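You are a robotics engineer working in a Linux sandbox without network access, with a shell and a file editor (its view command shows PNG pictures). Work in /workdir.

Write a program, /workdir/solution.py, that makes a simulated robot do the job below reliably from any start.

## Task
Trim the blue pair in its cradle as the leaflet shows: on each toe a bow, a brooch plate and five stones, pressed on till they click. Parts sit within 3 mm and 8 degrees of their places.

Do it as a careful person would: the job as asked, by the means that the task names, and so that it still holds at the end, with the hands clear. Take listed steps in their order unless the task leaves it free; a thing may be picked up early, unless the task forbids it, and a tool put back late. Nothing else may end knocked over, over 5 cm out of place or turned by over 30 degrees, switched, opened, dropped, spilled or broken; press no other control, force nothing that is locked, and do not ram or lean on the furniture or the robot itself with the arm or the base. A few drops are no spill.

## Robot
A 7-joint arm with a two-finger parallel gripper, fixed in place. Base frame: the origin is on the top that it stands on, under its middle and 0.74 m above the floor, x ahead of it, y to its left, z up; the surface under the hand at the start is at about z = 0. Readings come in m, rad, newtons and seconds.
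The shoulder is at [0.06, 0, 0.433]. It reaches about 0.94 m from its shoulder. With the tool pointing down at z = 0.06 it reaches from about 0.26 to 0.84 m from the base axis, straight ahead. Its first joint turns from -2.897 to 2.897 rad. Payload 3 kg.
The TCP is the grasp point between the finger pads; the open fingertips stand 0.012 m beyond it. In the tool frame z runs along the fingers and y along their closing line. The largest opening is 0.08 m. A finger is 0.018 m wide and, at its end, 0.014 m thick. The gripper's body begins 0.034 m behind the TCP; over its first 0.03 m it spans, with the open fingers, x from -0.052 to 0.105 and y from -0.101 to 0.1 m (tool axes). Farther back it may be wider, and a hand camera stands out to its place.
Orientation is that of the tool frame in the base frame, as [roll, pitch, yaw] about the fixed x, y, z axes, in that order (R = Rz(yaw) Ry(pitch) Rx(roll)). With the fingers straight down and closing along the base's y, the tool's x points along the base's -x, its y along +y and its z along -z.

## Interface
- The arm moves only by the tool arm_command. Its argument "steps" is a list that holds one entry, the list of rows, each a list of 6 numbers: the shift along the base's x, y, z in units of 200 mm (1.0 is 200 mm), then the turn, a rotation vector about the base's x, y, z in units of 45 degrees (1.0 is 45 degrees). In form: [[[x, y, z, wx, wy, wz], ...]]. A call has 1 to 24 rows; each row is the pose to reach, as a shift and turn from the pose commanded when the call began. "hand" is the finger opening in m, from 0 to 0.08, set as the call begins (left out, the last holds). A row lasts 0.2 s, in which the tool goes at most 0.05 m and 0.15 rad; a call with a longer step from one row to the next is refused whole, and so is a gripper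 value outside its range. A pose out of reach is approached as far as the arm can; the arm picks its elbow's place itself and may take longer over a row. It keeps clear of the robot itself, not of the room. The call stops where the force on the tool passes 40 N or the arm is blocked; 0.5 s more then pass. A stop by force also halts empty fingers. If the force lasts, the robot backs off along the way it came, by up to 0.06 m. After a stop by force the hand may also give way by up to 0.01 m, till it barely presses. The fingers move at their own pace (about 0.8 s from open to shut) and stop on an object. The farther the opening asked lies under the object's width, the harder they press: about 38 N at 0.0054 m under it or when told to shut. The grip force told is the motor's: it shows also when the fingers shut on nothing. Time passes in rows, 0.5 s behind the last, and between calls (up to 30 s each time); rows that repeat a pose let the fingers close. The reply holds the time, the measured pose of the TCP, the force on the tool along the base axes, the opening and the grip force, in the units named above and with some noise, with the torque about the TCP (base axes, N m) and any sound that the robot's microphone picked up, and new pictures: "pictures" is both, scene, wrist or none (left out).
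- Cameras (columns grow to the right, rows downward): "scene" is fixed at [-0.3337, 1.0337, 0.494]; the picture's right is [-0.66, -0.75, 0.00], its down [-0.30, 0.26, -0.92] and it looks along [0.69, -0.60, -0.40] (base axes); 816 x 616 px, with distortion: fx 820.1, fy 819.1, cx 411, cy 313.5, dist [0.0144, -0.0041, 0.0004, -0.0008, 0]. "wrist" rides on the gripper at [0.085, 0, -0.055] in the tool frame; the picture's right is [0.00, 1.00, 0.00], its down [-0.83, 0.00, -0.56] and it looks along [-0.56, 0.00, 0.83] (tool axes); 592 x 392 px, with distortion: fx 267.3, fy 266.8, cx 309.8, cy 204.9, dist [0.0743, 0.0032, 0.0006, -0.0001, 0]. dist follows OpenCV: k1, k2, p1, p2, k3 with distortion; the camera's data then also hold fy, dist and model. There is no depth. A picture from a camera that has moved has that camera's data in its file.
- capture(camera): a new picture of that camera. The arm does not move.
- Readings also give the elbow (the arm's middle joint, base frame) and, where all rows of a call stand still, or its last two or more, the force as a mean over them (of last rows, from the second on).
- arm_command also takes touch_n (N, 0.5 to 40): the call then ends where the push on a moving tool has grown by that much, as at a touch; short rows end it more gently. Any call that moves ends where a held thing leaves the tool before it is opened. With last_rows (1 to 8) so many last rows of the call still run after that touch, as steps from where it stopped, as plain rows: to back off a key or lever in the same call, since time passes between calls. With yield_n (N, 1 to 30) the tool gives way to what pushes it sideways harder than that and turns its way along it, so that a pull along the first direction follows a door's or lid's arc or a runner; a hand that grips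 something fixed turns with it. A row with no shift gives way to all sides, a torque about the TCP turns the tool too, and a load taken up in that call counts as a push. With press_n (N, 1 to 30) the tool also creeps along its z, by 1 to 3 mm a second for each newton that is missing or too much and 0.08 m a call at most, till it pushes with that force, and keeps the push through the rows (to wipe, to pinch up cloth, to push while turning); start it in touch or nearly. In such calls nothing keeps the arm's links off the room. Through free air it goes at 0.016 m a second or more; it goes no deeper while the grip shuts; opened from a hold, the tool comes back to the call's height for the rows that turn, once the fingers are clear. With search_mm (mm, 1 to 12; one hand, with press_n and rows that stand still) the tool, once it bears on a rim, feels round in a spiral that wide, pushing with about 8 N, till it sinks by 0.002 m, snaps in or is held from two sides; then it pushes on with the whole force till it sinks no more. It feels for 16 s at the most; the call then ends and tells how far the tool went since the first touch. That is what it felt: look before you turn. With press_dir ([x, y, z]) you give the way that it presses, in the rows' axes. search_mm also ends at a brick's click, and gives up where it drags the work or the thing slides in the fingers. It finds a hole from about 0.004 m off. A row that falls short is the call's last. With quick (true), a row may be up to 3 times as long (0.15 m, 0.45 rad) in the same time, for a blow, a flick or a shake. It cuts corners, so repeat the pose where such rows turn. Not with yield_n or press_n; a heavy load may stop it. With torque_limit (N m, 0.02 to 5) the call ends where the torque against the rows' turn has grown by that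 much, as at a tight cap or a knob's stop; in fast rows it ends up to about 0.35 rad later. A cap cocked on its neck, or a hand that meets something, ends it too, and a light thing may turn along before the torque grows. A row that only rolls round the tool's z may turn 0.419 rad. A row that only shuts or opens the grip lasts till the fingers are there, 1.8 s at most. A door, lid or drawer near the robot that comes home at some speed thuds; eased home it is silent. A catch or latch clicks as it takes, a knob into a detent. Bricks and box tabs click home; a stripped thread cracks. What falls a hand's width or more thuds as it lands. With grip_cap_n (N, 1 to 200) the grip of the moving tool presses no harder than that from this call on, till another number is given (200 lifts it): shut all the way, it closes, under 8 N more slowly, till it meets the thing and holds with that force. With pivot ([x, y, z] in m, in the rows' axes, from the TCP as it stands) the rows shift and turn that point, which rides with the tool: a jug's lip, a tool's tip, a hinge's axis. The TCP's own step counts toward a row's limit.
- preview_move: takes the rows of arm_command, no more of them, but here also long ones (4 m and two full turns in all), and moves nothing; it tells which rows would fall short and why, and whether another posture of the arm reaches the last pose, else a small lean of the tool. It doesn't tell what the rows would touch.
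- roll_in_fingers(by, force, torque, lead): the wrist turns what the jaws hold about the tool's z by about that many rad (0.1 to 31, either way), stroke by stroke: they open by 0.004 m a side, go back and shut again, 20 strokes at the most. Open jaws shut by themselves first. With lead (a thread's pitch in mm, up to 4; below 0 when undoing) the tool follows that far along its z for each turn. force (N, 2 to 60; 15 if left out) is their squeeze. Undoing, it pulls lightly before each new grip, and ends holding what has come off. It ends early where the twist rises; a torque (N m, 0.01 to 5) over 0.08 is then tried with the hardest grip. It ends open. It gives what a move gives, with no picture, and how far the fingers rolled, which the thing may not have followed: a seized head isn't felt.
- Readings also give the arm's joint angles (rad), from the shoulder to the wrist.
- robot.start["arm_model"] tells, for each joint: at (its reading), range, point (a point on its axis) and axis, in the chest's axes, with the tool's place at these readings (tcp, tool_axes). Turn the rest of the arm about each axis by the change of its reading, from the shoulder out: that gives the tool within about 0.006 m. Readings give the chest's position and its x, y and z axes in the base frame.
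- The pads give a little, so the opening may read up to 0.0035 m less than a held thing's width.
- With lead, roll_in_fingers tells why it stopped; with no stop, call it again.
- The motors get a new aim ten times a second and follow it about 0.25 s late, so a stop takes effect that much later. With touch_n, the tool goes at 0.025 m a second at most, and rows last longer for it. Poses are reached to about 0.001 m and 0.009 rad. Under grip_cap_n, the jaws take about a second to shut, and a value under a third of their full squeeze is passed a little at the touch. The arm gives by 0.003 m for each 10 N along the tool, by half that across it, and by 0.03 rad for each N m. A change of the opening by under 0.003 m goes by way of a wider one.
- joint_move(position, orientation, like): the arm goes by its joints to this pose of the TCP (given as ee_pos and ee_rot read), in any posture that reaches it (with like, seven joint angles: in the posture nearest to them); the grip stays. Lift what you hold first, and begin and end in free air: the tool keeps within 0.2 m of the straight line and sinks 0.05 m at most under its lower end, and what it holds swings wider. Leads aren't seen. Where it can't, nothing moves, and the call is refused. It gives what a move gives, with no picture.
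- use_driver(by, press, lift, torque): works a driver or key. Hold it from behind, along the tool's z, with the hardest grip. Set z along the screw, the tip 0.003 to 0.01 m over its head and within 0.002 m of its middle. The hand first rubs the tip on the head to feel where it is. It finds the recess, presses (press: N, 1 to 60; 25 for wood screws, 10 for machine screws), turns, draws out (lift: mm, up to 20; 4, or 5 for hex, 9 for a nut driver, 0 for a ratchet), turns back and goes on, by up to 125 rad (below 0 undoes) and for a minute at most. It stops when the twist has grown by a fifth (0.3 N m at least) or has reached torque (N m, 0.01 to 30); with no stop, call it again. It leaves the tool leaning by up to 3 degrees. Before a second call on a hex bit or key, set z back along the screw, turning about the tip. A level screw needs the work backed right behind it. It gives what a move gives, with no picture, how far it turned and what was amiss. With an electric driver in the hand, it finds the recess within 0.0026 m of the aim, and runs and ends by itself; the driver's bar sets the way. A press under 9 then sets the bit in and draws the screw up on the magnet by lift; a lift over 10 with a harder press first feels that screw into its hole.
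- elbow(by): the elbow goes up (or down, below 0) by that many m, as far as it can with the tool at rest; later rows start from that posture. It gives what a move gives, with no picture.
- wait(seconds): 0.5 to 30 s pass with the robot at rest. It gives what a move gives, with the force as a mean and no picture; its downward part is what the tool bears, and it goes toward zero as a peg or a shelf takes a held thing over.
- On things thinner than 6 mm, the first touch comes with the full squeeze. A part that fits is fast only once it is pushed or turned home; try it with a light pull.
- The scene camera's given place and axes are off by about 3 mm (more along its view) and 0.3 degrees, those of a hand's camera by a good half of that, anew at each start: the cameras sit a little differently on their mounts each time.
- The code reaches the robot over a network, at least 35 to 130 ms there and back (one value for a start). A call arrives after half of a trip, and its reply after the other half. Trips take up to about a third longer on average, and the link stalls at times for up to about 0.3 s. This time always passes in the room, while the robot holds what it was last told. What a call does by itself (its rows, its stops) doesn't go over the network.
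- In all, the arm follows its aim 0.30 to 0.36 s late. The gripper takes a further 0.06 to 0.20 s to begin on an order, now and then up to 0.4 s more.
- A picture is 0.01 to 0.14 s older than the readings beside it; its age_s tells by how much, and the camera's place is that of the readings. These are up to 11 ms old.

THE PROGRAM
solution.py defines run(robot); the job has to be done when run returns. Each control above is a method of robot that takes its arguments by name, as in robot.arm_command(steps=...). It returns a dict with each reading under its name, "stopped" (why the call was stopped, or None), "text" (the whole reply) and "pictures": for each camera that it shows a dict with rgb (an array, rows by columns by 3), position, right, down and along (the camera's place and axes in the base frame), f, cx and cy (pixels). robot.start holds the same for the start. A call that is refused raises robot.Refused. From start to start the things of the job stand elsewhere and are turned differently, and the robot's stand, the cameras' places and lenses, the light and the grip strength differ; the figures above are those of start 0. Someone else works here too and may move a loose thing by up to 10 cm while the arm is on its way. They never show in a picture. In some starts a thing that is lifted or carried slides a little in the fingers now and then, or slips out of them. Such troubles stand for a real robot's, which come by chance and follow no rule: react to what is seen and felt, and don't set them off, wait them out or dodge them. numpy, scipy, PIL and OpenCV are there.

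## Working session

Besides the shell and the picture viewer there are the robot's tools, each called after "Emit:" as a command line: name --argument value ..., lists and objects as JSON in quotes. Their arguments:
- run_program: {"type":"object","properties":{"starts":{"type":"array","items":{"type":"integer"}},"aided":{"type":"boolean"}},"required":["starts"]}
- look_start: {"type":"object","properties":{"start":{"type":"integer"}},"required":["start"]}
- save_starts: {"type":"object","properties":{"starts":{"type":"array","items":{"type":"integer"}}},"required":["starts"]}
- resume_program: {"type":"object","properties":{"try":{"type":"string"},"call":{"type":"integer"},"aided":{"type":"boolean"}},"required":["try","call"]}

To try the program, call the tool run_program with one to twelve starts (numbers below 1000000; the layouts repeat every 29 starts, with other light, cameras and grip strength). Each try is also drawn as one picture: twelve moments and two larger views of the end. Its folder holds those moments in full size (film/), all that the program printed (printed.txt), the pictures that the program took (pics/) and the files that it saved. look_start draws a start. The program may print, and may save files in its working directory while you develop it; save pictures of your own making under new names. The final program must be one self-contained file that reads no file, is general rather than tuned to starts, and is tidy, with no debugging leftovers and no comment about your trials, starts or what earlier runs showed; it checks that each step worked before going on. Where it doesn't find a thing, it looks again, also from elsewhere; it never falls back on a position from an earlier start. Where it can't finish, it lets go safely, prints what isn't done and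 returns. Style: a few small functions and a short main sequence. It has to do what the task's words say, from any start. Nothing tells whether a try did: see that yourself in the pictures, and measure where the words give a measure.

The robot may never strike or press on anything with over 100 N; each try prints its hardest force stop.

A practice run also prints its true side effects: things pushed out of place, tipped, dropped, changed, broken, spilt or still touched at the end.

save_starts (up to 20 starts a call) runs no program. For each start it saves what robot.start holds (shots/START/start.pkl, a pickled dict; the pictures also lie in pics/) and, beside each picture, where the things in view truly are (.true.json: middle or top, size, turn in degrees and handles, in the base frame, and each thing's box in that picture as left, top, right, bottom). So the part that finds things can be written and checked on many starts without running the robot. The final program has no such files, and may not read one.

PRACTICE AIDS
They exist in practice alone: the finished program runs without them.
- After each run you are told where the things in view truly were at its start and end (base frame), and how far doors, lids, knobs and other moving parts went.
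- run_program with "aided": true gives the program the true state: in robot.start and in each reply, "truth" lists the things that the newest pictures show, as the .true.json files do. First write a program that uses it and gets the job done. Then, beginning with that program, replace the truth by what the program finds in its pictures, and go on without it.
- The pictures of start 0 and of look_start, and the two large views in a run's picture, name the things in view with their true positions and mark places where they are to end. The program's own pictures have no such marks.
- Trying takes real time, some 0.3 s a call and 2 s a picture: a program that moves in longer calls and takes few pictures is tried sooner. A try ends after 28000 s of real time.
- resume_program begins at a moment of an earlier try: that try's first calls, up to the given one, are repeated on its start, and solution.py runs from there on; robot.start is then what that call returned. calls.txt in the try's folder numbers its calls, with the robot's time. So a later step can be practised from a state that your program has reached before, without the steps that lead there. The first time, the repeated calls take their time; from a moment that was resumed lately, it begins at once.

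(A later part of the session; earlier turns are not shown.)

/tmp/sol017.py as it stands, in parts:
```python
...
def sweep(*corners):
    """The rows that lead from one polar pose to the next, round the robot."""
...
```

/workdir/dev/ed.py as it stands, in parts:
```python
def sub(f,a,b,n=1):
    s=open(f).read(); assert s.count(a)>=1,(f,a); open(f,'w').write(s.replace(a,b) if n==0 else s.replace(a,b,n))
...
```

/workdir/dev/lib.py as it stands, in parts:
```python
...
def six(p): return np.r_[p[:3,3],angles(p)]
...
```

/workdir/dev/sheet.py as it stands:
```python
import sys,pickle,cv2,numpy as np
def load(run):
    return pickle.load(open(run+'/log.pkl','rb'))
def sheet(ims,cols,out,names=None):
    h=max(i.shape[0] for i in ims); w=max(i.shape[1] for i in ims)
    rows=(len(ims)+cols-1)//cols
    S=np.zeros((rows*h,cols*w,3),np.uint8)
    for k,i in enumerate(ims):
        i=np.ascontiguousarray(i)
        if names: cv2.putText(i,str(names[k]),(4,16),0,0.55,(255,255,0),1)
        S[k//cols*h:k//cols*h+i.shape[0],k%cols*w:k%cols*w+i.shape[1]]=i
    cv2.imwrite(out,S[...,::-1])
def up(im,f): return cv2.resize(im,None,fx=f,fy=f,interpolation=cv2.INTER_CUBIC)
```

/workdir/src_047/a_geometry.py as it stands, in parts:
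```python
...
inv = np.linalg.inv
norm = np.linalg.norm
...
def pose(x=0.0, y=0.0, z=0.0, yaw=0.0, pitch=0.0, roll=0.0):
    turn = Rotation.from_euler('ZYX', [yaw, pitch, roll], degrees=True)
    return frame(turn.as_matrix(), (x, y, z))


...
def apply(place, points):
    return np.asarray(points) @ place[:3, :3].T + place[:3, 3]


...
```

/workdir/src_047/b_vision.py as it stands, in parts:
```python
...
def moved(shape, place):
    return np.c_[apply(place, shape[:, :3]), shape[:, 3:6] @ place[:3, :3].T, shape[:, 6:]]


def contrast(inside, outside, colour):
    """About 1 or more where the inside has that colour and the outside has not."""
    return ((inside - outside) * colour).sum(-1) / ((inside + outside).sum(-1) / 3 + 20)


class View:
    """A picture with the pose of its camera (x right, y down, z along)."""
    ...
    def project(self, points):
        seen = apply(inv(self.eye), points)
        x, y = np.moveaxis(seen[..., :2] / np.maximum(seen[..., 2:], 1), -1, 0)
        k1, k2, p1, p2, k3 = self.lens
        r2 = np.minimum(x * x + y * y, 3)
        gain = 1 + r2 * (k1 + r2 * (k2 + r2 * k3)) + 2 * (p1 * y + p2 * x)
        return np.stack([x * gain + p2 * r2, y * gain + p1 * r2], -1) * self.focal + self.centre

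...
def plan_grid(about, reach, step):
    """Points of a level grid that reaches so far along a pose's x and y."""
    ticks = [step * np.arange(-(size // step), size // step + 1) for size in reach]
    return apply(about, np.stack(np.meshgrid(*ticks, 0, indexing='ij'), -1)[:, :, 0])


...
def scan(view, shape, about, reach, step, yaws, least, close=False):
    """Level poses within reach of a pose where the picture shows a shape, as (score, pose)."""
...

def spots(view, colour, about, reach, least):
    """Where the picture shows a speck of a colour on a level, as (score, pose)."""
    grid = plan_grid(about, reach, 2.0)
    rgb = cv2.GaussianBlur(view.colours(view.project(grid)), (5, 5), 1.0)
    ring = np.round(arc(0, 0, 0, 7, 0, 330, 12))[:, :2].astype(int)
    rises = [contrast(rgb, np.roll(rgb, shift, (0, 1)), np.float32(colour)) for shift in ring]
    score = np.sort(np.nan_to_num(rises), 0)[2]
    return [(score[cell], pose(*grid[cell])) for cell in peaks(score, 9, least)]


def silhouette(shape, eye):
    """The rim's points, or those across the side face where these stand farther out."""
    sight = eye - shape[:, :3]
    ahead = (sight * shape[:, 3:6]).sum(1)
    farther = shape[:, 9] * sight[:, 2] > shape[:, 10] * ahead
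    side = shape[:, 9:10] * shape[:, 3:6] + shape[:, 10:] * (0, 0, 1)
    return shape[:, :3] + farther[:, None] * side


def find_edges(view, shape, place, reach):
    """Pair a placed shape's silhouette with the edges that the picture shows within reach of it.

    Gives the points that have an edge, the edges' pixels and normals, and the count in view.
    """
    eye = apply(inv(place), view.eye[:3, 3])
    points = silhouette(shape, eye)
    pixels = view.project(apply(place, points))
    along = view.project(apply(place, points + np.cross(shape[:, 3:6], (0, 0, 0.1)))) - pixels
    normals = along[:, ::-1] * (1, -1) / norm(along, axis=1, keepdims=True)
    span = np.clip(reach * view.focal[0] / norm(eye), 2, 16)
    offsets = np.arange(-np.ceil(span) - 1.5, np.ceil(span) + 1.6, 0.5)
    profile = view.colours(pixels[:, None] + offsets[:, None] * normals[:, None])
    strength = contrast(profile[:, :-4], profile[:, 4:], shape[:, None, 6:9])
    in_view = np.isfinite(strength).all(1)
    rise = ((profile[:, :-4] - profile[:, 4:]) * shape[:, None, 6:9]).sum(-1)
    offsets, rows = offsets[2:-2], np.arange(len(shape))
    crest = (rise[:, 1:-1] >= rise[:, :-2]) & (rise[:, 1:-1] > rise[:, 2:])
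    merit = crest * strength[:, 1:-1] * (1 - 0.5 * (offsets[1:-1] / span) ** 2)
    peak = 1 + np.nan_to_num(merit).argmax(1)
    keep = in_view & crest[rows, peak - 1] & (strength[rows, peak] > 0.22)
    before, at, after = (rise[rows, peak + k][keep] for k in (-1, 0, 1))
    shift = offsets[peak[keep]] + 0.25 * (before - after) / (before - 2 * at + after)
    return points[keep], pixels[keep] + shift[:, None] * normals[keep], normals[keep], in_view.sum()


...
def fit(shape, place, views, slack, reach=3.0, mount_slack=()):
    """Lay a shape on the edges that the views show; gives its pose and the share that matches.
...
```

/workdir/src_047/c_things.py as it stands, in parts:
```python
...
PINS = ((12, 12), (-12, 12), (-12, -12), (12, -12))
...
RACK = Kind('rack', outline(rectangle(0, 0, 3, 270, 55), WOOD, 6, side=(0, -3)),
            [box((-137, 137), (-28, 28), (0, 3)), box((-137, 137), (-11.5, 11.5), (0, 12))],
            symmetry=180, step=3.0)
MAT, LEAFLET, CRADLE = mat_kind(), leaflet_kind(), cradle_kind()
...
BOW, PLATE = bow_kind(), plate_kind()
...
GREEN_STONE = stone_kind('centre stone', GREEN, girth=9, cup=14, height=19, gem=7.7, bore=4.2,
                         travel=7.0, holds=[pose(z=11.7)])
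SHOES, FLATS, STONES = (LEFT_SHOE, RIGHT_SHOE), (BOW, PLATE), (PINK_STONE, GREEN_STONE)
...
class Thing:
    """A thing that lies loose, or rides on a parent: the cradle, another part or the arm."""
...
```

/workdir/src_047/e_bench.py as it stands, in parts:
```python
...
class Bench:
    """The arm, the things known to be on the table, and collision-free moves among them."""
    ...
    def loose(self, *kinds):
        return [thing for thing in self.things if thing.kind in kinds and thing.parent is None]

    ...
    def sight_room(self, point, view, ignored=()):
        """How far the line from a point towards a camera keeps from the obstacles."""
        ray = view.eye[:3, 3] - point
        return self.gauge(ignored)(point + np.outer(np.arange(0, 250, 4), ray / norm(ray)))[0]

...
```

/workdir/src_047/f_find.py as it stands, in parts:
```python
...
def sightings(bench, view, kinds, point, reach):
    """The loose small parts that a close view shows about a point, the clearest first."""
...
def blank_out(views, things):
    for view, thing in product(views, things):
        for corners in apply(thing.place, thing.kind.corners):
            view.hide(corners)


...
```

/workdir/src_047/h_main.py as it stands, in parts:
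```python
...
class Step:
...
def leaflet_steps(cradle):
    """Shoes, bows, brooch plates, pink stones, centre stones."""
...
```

View /workdir/dev/g.png

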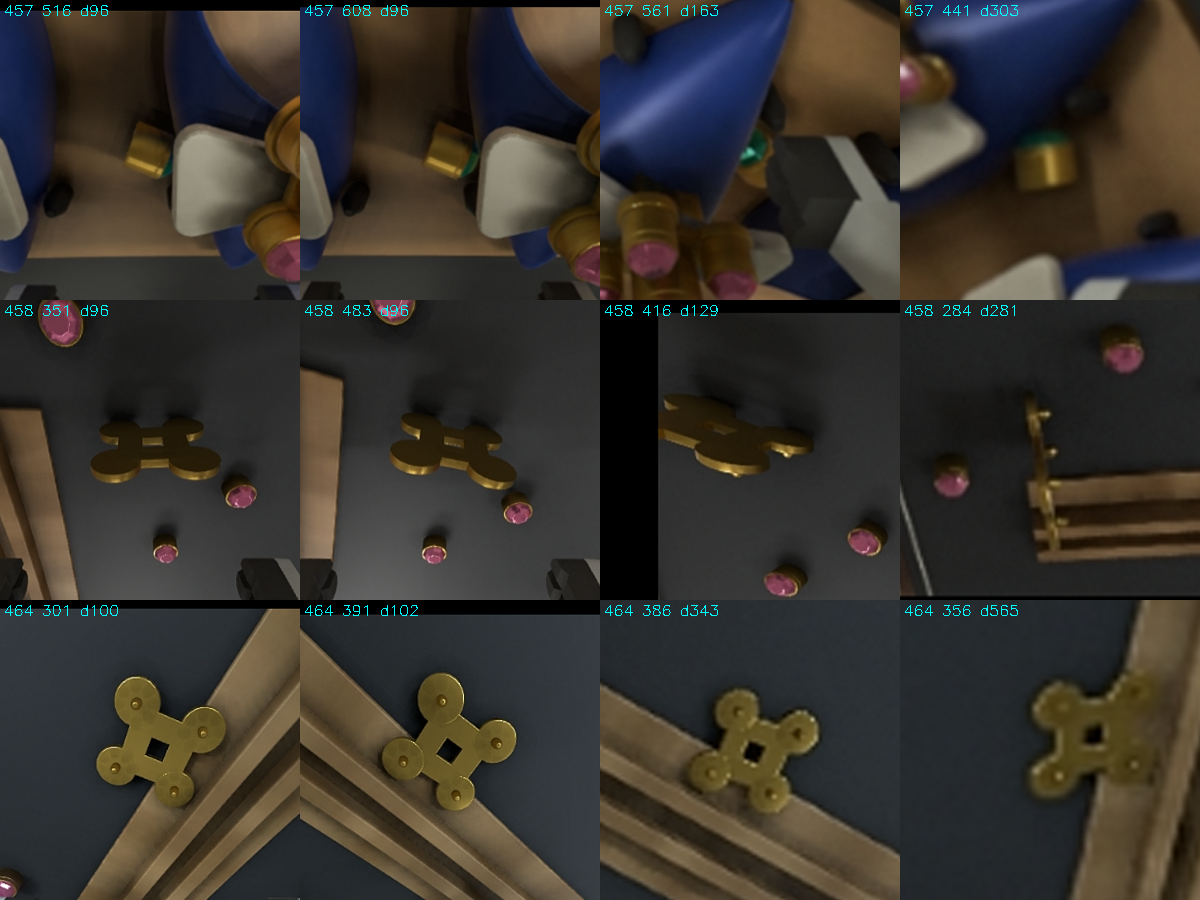

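```bash
cd /workdir && for s in 457 458 464; do echo $s $(wc -l < runs/048_start$s/calls.txt); grep "joint_move" runs/048_start$s/calls.txt | cut -d' ' -f1,2 | tr '\n' ';'; echo; done; python3 - <<'EOF'
import json,glob
for s,ns in ((457,(410,418,421,423,425,430,438,441)),(458,(233,236,243,246,249,251)),(464,(271,278,281,284,286,293,296))):
    for n in ns:
        c=json.load(open(glob.glob(f'runs/048_start{s}/pics/{n}_wrist.json')[0])); print(s,n,[round(1000*x) for x in c['position']], c.get('t'))
print(c.keys())
EOF
cat dev/base.py dev/lib.py | head -60; cat dev/b.sh dev/ed.py; sed -n 1,30p src/a_geometry.py
```

```text
457 601
21 47.0;370 605.8;388 644.8;428 744.5;449 787.5;474 843.3;514 949.1;540 1006.4;561 1049.8;599 1134.4;601 1136.2;
458 577
22 48.8;149 267.8;169 314.3;206 406.4;261 537.0;320 675.7;383 827.3;445 971.0;501 1106.9;575 1280.3;577 1282.1;
464 351
70 129.9;136 242.6;195 339.9;209 372.2;237 446.9;251 479.2;265 511.2;293 582.1;307 615.2;321 647.7;349 719.2;351 721.1;
457 410 [266, 193, 210] None
457 418 [293, 226, 595] None
457 421 [295, 226, 595] None
457 423 [290, 270, 172] None
457 425 [291, 242, 184] None
457 430 [340, 197, 132] None
457 438 [145, -168, 340] None
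457 441 [146, 273, 339] None
458 233 [705, -40, 162] None
458 236 [745, -24, 166] None
458 243 [429, 15, 603] None
458 246 [429, 16, 604] None
458 249 [435, -108, 179] None
458 251 [436, -91, 158] None
464 271 [365, 615, 114] None
464 278 [291, 326, 602] None
464 281 [290, 325, 602] None
464 284 [283, 266, 178] None
464 286 [307, 625, 112] None
464 293 [291, 327, 601] None
464 296 [292, 327, 600] None
dict_keys(['position', 'right', 'down', 'along', 'f', 'cx', 'cy', 'fy', 'dist', 'model', 'age_s'])
import os, pickle, time, numpy as np, cv2
from scipy.spatial.transform import Rotation as Rot
np.set_printoptions(precision=4, suppress=True, linewidth=200)
DOWN = np.diag([-1.0, 1.0, -1.0])
def rz(a): return Rot.from_euler('z', a).as_matrix()
def tool(yaw, lean=0.0):
    return rz(yaw) @ Rot.from_euler('y', lean).as_matrix() @ DOWN
SKIP = ('t','ee_pos','ee_rot','wrist_force','wrist_torque','grip_width','grip_force','joint angles','elbow','chest position','chest axes',"joints allow a turn about the tool's z of")
class Arm:
    def __init__(s, robot):
        s.robot = robot; s.r = robot.start; s.log = []; s.cp = s.p; s.cR = s.R
    @property
    def p(s): return np.array(s.r['ee_pos'])
    @property
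    def R(s): return Rot.from_euler('xyz', s.r['ee_rot']).as_matrix()
    def cmd(s, rows, name=None, **kw):
        if name: kw.setdefault('pictures', 'wrist')
        s.r = s.robot.arm_command(steps=[[list(map(float, r)) for r in rows]], **kw)
        s.cp = s.cp + np.array(rows[-1][:3]) * 0.2; s.cR = Rot.from_rotvec(np.array(rows[-1][3:]) * np.pi / 4).as_matrix() @ s.cR
        if s.r['stopped'] or 'press_n' in kw or 'out of reach' in s.r['text']: s.cp = s.p; s.cR = s.R
        if name: s.log.append((name, s.r))
        return s.r
    def go(s, p, R=None, step=0.045, hold=0, tag=None, **kw):
        R = s.cR if R is None else R
        for _ in range(4):
            d = np.array(p) - s.cp; w = Rot.from_matrix(R @ s.cR.T).as_rotvec()
            n = max(1, int(np.ceil(max(np.linalg.norm(d) / step, np.linalg.norm(w) / 0.14))))
            m = min(n, 24 - hold)
            rows = [np.r_[d / 0.2, w / (np.pi / 4)] * (i + 1) / n for i in range(m)]
            rows += [rows[-1]] * hold
            s.cmd(rows, **kw)
            if m == n or s.r['stopped']: break
        if tag or s.r['stopped']: s.show(tag, p, R)
        return s.r
    def show(s, tag='', p=None, R=None):
        r = s.r
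        e = '' if p is None else 'err ' + str(((s.p - p) * 1000).round(1)) + str((Rot.from_matrix(s.R @ R.T).as_rotvec() * 1000).round(0))
        print(tag, 't', r['t'], r['ee_pos'], e, 'F', r['wrist_force'], 'g', r['grip_width'], r['grip_force'], (r['stopped'] or '')[:60], [l for l in r['text'].split('\n') if l.split(':')[0] not in SKIP and not l.startswith('stopped')])
    def save(s): pickle.dump(s.log, open('log.pkl', 'wb'))
import sys,glob,pickle,json,time
sys.path.insert(0,'/workdir/dev')
from sheet import sheet,up,load
exec(''.join(open(f).read() for f in sorted(glob.glob('/workdir/src/[a-z]_*.py'))))
np.set_printoptions(precision=1,suppress=True,linewidth=200)
def six(p): return np.r_[p[:3,3],angles(p)]
def draw(view,items,f=1,gain=1.0):
    im=np.ascontiguousarray(np.clip(up(view.rgb,f)*gain,0,255).astype(np.uint8))
    for shape,place in items:
        eye = apply(inv(place), view.eye[:3, 3])
        points = silhouette(shape, eye)
        for u in (view.project(apply(place,points))+0.5)*f-0.5:
            if abs(u).max()<5000: cv2.circle(im,(int(u[0]*16),int(u[1]*16)),16,(0,255,255),-1,cv2.LINE_AA,4)
    return im
def table_frame(i):
    T=json.load(open(f'/workdir/shots/{i%29}/pics/000_scene.true.json'))['things']
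    b=[1000*np.array(t['centre']) for t in T if 'bow' in t['name']]; p=[1000*np.array(t['centre']) for t in T if 'plate' in t['name']]
    u=p[1]-b[0]; a=45*round(np.degrees(np.arctan2(u[1],u[0]))/45); F=pose(yaw=a)
    o=inv(F)@np.r_[b[0],1]; return F@pose(0,50*round((o[1]-580)/50)),T
class Rec:
    def __init__(s,run):
cd /workdir; cat src/[a-z]_*.py "$@" > solution.py; python3 -m py_compile solution.py && python3 -m pyflakes solution.py 2>/dev/null; rm -rf __pycache__
def sub(f,a,b,n=1):
    s=open(f).read(); assert s.count(a)>=1,(f,a); open(f,'w').write(s.replace(a,b) if n==0 else s.replace(a,b,n))
def between(f,a,b,new):
    s=open(f).read(); i=s.index(a); j=s.index(b,i+1) if b else len(s); open(f,'w').write(s[:i]+new+s[j:])
A,B,C,D,E_,F,G,H=['/workdir/src/'+x for x in('a_geometry.py','b_vision.py','c_things.py','d_arm.py','e_bench.py','f_find.py','g_handle.py','h_main.py')]
"""Trim the blue pair in its cradle: shoes, bows, brooch plates, pink stones, centre stones.

Lengths are in mm and angles in degrees. A pose is a 4 x 4 matrix. The hand's frame has z up
along the fingers, y along their closing line, and the wrist camera on its -x side.
"""
from contextlib import contextmanager, suppress
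from dataclasses import dataclass
from functools import cache, lru_cache
from heapq import heappop, heappush, nlargest
from itertools import islice, product
from operator import itemgetter

import cv2
import numpy as np
from scipy import ndimage
from scipy.spatial.transform import Rotation

inv = np.linalg.inv
norm = np.linalg.norm


class Setback(Exception):
    """A step did not work out."""


class NoRoom(Setback):
    """The hand has no free way to do something."""


# ---------------------------------------------------------------- poses and solids
```

```bash
cd /workdir && cat > dev/lib2.py <<'EOF'
exec(open('/workdir/dev/lib.py').read())
import warnings; warnings.simplefilter('ignore')
def pv(run,s,n):
    f=f'/workdir/runs/{run}_start{s}/pics/{n:03d}_wrist'; c=json.load(open(f+'.json')); c['rgb']=cv2.imread(f+'.png')[:,:,::-1]; return View(c)
class Fake:
    Refused=KeyError
    start=pickle.load(open('/workdir/shots/0/start.pkl','rb'))
    def preview_move(s,**k): return {'text':''}
def scene(mat,cradle,done,rack=None):
    b=Bench(Fake()); b.things+=[Thing(MAT,mat),Thing(LEAFLET,mat@pose(203,190)),Thing(CRADLE,cradle)]
    if rack is not None: b.things.append(Thing(RACK,rack))
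    c=Step('cradle',CRADLE); c.part=b.loose(CRADLE)[0]; steps=leaflet_steps(c)
    for st in steps[:done]: st.part=Thing(st.kind,st.slot,st.host.part); b.things.append(st.part)
    return b,steps
EOF
cat > dev/c1.py <<'EOF'
exec(open('/workdir/dev/lib2.py').read())
b,steps=scene(pose(346,224),pose(375,220,9),15)
P=np.array([309,205,36.])
for n in (425,430,516,608):
    v=pv('048',457,n); print(n, v.eye[:3,3], 'room',b.sight_room(P+(0,0,5),v), [(t.kind.name,t.middle,t.score) for t in sightings(b,v,STONES,P,40)])
    for blank in (0,1):
      if blank: blank_out([v],[t for t in b.things if t.parent and t.kind not in SHOES])
      for shape,yaws,rest in GREEN_STONE.fallen[:2]:
        for score,place in scan(v,shape,pose(309,205,27),(15,15),GREEN_STONE.step/1.5,yaws,0.2,close=True)[:1]:
            pl,q=fit(shape,place,[v],(2,2,0,8),2.5); print('  ',blank,round(score,2),round(q,2),six(pl))
EOF
python3 dev/c1.py
```

```text
425 [290.9 241.7 183.6] room 4.854831445869223 [('centre stone', array([313.9, 207.5,  36. ]), np.float64(1.4136662839063958))]
   0 0.88 0.54 [ 314.8  209.8   27.  -110.6    0.     0. ]
   0 0.7 0.41 [313.2 205.5  27.   96.7   0.    0. ]
   1 0.88 0.54 [ 314.8  209.8   27.  -110.6    0.     0. ]
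   1 0.7 0.41 [313.2 205.5  27.   96.7   0.    0. ]
430 [340.2 197.2 132.3] room 1.5417154310973729 []
   0 0.57 0.43 [309.2 206.2  27.   67.8   0.    0. ]
   0 0.55 0.24 [310.4 209.6  27.   84.3   0.    0. ]
   1 0.41 0.55 [309.2 206.2  27.   67.7   0.    0. ]
   1 0.41 0.45 [ 307.5  202.9   27.  -131.3    0.     0. ]
516 [344.5 204.6 127.7] room 4.550581924133553 [('centre stone', array([310.2, 203.2,  36.6]), np.float64(1.165535719498344))]
   0 0.74 0.37 [ 308.4  206.3   27.  -109.7    0.     0. ]
   0 0.71 0.46 [311.8 202.5  27.  155.2   0.    0. ]
   1 0.5 0.52 [309.8 205.6  27.   67.2   0.    0. ]
   1 0.44 0.28 [ 310.4  208.7   27.  -117.9    0.     0. ]
608 [345.3 209.9 127.1] room 4.854831445869223 [('centre stone', array([307.4, 204.3,  36. ]), np.float64(1.2730138408603953))]
   0 0.84 0.43 [ 308.2  206.7   27.  -110.2    0.     0. ]
   0 0.76 0.33 [308.9 202.1  27.  102.5   0.    0. ]
   1 0.74 0.41 [ 308.1  206.5   27.  -108.6    0.     0. ]
   1 0.57 0.37 [ 310.3  209.6   27.  -121.     0.     0. ]
```

```bash
cd /workdir && python3 - <<'EOF'
exec(open('dev/ed.py').read())
sub(B,"    farther = shape[:, 9] * sight[:, 2] > shape[:, 10] * ahead\n","    farther = (shape[:, 9] * sight[:, 2] > shape[:, 10] * ahead) == (sight[:, 2] > 0)\n")
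sub(B,"    normals = along[:, ::-1] * (1, -1) / norm(along, axis=1, keepdims=True)\n","    normals = along[:, ::-1] * (1, -1) / norm(along, axis=1, keepdims=True) * np.sign(eye[2])\n")
sub(B,"def spots(view,", '''def sweep(views, shape, about, reach, attitudes):
    """For each attitude of a shape, its best (score, pose) in all views, within reach of a pose."""
    shape, grid = shape[::1 + len(shape) // 36], plan_grid(about, reach, 3).reshape(-1, 1, 3)
    for attitude in attitudes:
        points, normals, colours = np.split(moved(shape, attitude)[:, :9], 3, axis=1)
        score = 0
        for view in views:
            sides = (view.colours(view.project(grid + (points + way * normals))) for way in (-3, 3))
            score += np.nan_to_num(np.clip(contrast(*sides, colours), -1, 1)).mean(1)
        yield score.max(), pose(*grid[score.argmax(), 0]) @ attitude


def spots(view,''')
EOF
cat > dev/c2.py <<'EOF'
exec(open('/workdir/dev/lib2.py').read())
from multiprocessing import Pool
def ev(view,place):
    top=apply(inv(place),view.eye[:3,3])[2]>0
    discs=np.array([plan_grid(place@pose(x,y,3*top),(2.5,2.5),0.5).reshape(-1,3) for x,y in PINS])
    g=view.colours(view.project(discs)).mean(-1)
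    return np.nanmedian(g.std(1)/g.mean(1)), top
def one(d):
    run,s=d.split('/')[-1].split('_start'); out=[]
    for f in sorted(glob.glob(d+'/pics/*wrist.json')):
        c=json.load(open(f)); n=int(f.split('/')[-1][:3])
        if not(0.116<c['position'][2]<0.132 and 100<n<260): continue
        v=pv(run,s,n); a=v.eye[:2,2]/norm(v.eye[:2,2]); P=v.eye[:2,3]+36*a
        for sc,pl in scan(v,PLATE.shape,pose(*P,21),(25,25),1,PLATE.yaws,0.6,close=True)[:1]:
            pl,q=fit(PLATE.shape,pl,[v],(2,2,0,8),2.5)
            if sc+q>1.4: out.append((round(float(ev(v,pl)[0]),3),s,n,round(sc+q,2)))
    return out
if __name__=='__main__':
    R=sorted(sum(Pool(4).map(one,[d for r in('039','040','047','048') for d in glob.glob(f'/workdir/runs/{r}_*')]),[])); print(len(R),[r[:3] for r in R[:8]],R[len(R)//2], min(r[3] for r in R))
    views=[pv('048',458,n) for n in (351,355,357,359,483,416)]
    t=time.time(); rest=pose(z=19.7,pitch=90)
    S=nlargest(4,sweep(views[:4],PLATE.shape,pose(740,120,9),(75,75),[pose(yaw=y)@rest for y in range(0,180,6)]),key=itemgetter(0)); print(time.time()-t)
    for sc,p in S:
        p2,q=fit(PLATE.shape,p,views[:4],(5,5,5,8,12,12),7); p2,q=fit(PLATE.shape,p2,views[:4],(3,3,3,5,8,8),4); print(round(sc,2),p[:3,3],p[:3,2],q,p2[:3,3],p2[:3,2]*10)
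        if sc==S[0][0]: print([(round(float(ev(v,p2)[0]),3),bool(ev(v,p2)[1]),round(float(apply(inv(p2),v.eye[:3,3])[2]))) for v in views])
EOF
nproc; time python3 dev/c2.py
```

```text
2
79 [(0.134, '435', 153), (0.135, '434', 176), (0.137, '450', 161), (0.141, '426', 152), (0.144, '448', 209), (0.146, '450', 141), (0.146, '457', 177), (0.147, '455', 177)] (0.166, '439', 127, np.float64(1.7)) 1.41
2.1585052013397217
1.77 [761.   96.   28.7] [-0.7  0.7  0. ] 0.625 [762.7  96.4  30.8] [-7.3  6.8  0. ]
[(0.055, False, -42), (0.196, True, 25), (0.314, False, -8), (0.051, False, -30), (0.04, False, -40), (0.084, False, -70)]
1.77 [761.   96.   28.7] [-0.7  0.7  0. ] 0.6309523809523809 [762.7  96.4  30.8] [-7.3  6.8  0. ]
1.71 [764.   90.   28.7] [-0.6  0.8  0. ] 0.6279761904761905 [762.7  96.4  30.9] [-7.3  6.8  0. ]
1.7 [761.   96.   28.7] [-0.8  0.6  0. ] 0.6160714285714286 [762.7  96.4  30.8] [-7.3  6.8  0. ]
real	0m8.855s
user	0m7.665s
sys	0m1.153s
```

```bash
cd /workdir && sed -n 82,121p src/a_geometry.py && grep -n "def sweep" src/b_vision.py && cat > dev/c3.py <<'EOF'
exec(open('/workdir/dev/c2.py').read().split('def one')[0])
R=[]
for d in [d for r in('039','040','047','048') for d in glob.glob(f'/workdir/runs/{r}_*')]:
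    run,s=d.split('/')[-1].split('_start'); seen=[]
    for f in sorted(glob.glob(d+'/pics/*wrist.json')):
        c=json.load(open(f)); n=int(f.split('/')[-1][:3])
        if not(0.112<c['position'][2]<0.24 and 80<n<200): continue
        v=pv(run,s,n); a=v.eye[:2,2]/norm(v.eye[:2,2]); P=v.eye[:2,3]+66*a
        for sc,pl in scan(v,PLATE.shape,pose(*P,21),(110,110),2,PLATE.yaws,0.6)[:2]:
            pl,q=fit(PLATE.shape,pl,[v],(2,2,0,8),3)
            if q>0.7: R.append((norm(pl[:3,3]-v.eye[:3,3]),float(ev(v,pl)[0]),s,n))
for lo,hi in((90,115),(115,135),(135,160),(160,200),(200,300)):
    x=sorted((round(r[1],3),r[2],r[3]) for r in R if lo<r[0]<=hi); print(lo,hi,len(x),x[:3],x[len(x)//2:][:1])
EOF
time python3 dev/c3.py
```

```text
def box(x, y, z, rounding=0.0):
    """A box by its three ranges; rounding widens it all round in plan."""
    ranges = np.array([x, y, z], float)
    return np.r_[ranges.mean(1), np.ptp(ranges, axis=1) / 2, rounding]


def pillar(x, y, radius, z):
    return box((x, x), (y, y), z, radius)


def gaps(boxes, points):
    """How far each point keeps from each box, in plan and in height; negative inside."""
    gap = np.abs(points[..., None, :] - boxes[:, :3]) - boxes[:, 3:6]
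    plan = gap[..., :2]
    plan = norm(np.maximum(plan, 0), axis=-1) + np.minimum(plan.max(-1), 0) - boxes[:, 6]
    return plan, gap[..., 2]


def corners_of(block):
    """Points round the lower and upper rim of a box."""
    turns = np.radians(np.arange(15, 360, 30))
    outward = np.c_[np.cos(turns), np.sin(turns), 0 * turns]
    rim = np.sign(outward) * block[3:6] + outward * block[6]
    return block[:3] + np.vstack([rim + (0, 0, side * block[5]) for side in (-1, 1)])


def skin(boxes, spacing):
    """Points that cover the faces of boxes."""
    points = []
    for block in boxes:
        half = block[3:6] + (block[6], block[6], 0)
        ticks = [np.linspace(-1, 1, int(np.ceil(2 * size / spacing)) + 1) for size in half]
        grid = np.array(list(product(*ticks)))
        grid = grid[np.abs(grid).max(1) == 1]
        if block[6]:
            grid[:, :2] /= np.maximum(norm(grid[:, :2], axis=1, keepdims=True), 1)
        points.append(block[:3] + grid * half)
    return np.vstack(points)


130:def sweep(views, shape, about, reach, attitudes):
90 115 51 [(0.133, '435', 153), (0.134, '434', 176), (0.137, '450', 161)] [(0.169, '428', 171)]
115 135 5 [(0.195, '429', 122), (0.208, '452', 111), (0.211, '431', 139)] [(0.211, '431', 139)]
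135 160 22 [(0.159, '455', 153), (0.175, '456', 134), (0.177, '446', 122)] [(0.201, '428', 146)]
160 200 4 [(0.107, '441', 114), (0.159, '441', 176), (0.186, '441', 174)] [(0.186, '441', 174)]
200 300 7 [(0.117, '441', 116), (0.129, '441', 116), (0.136, '441', 114)] [(0.155, '455', 133)]
real	0m29.391s
user	0m27.662s
sys	0m0.537s
```

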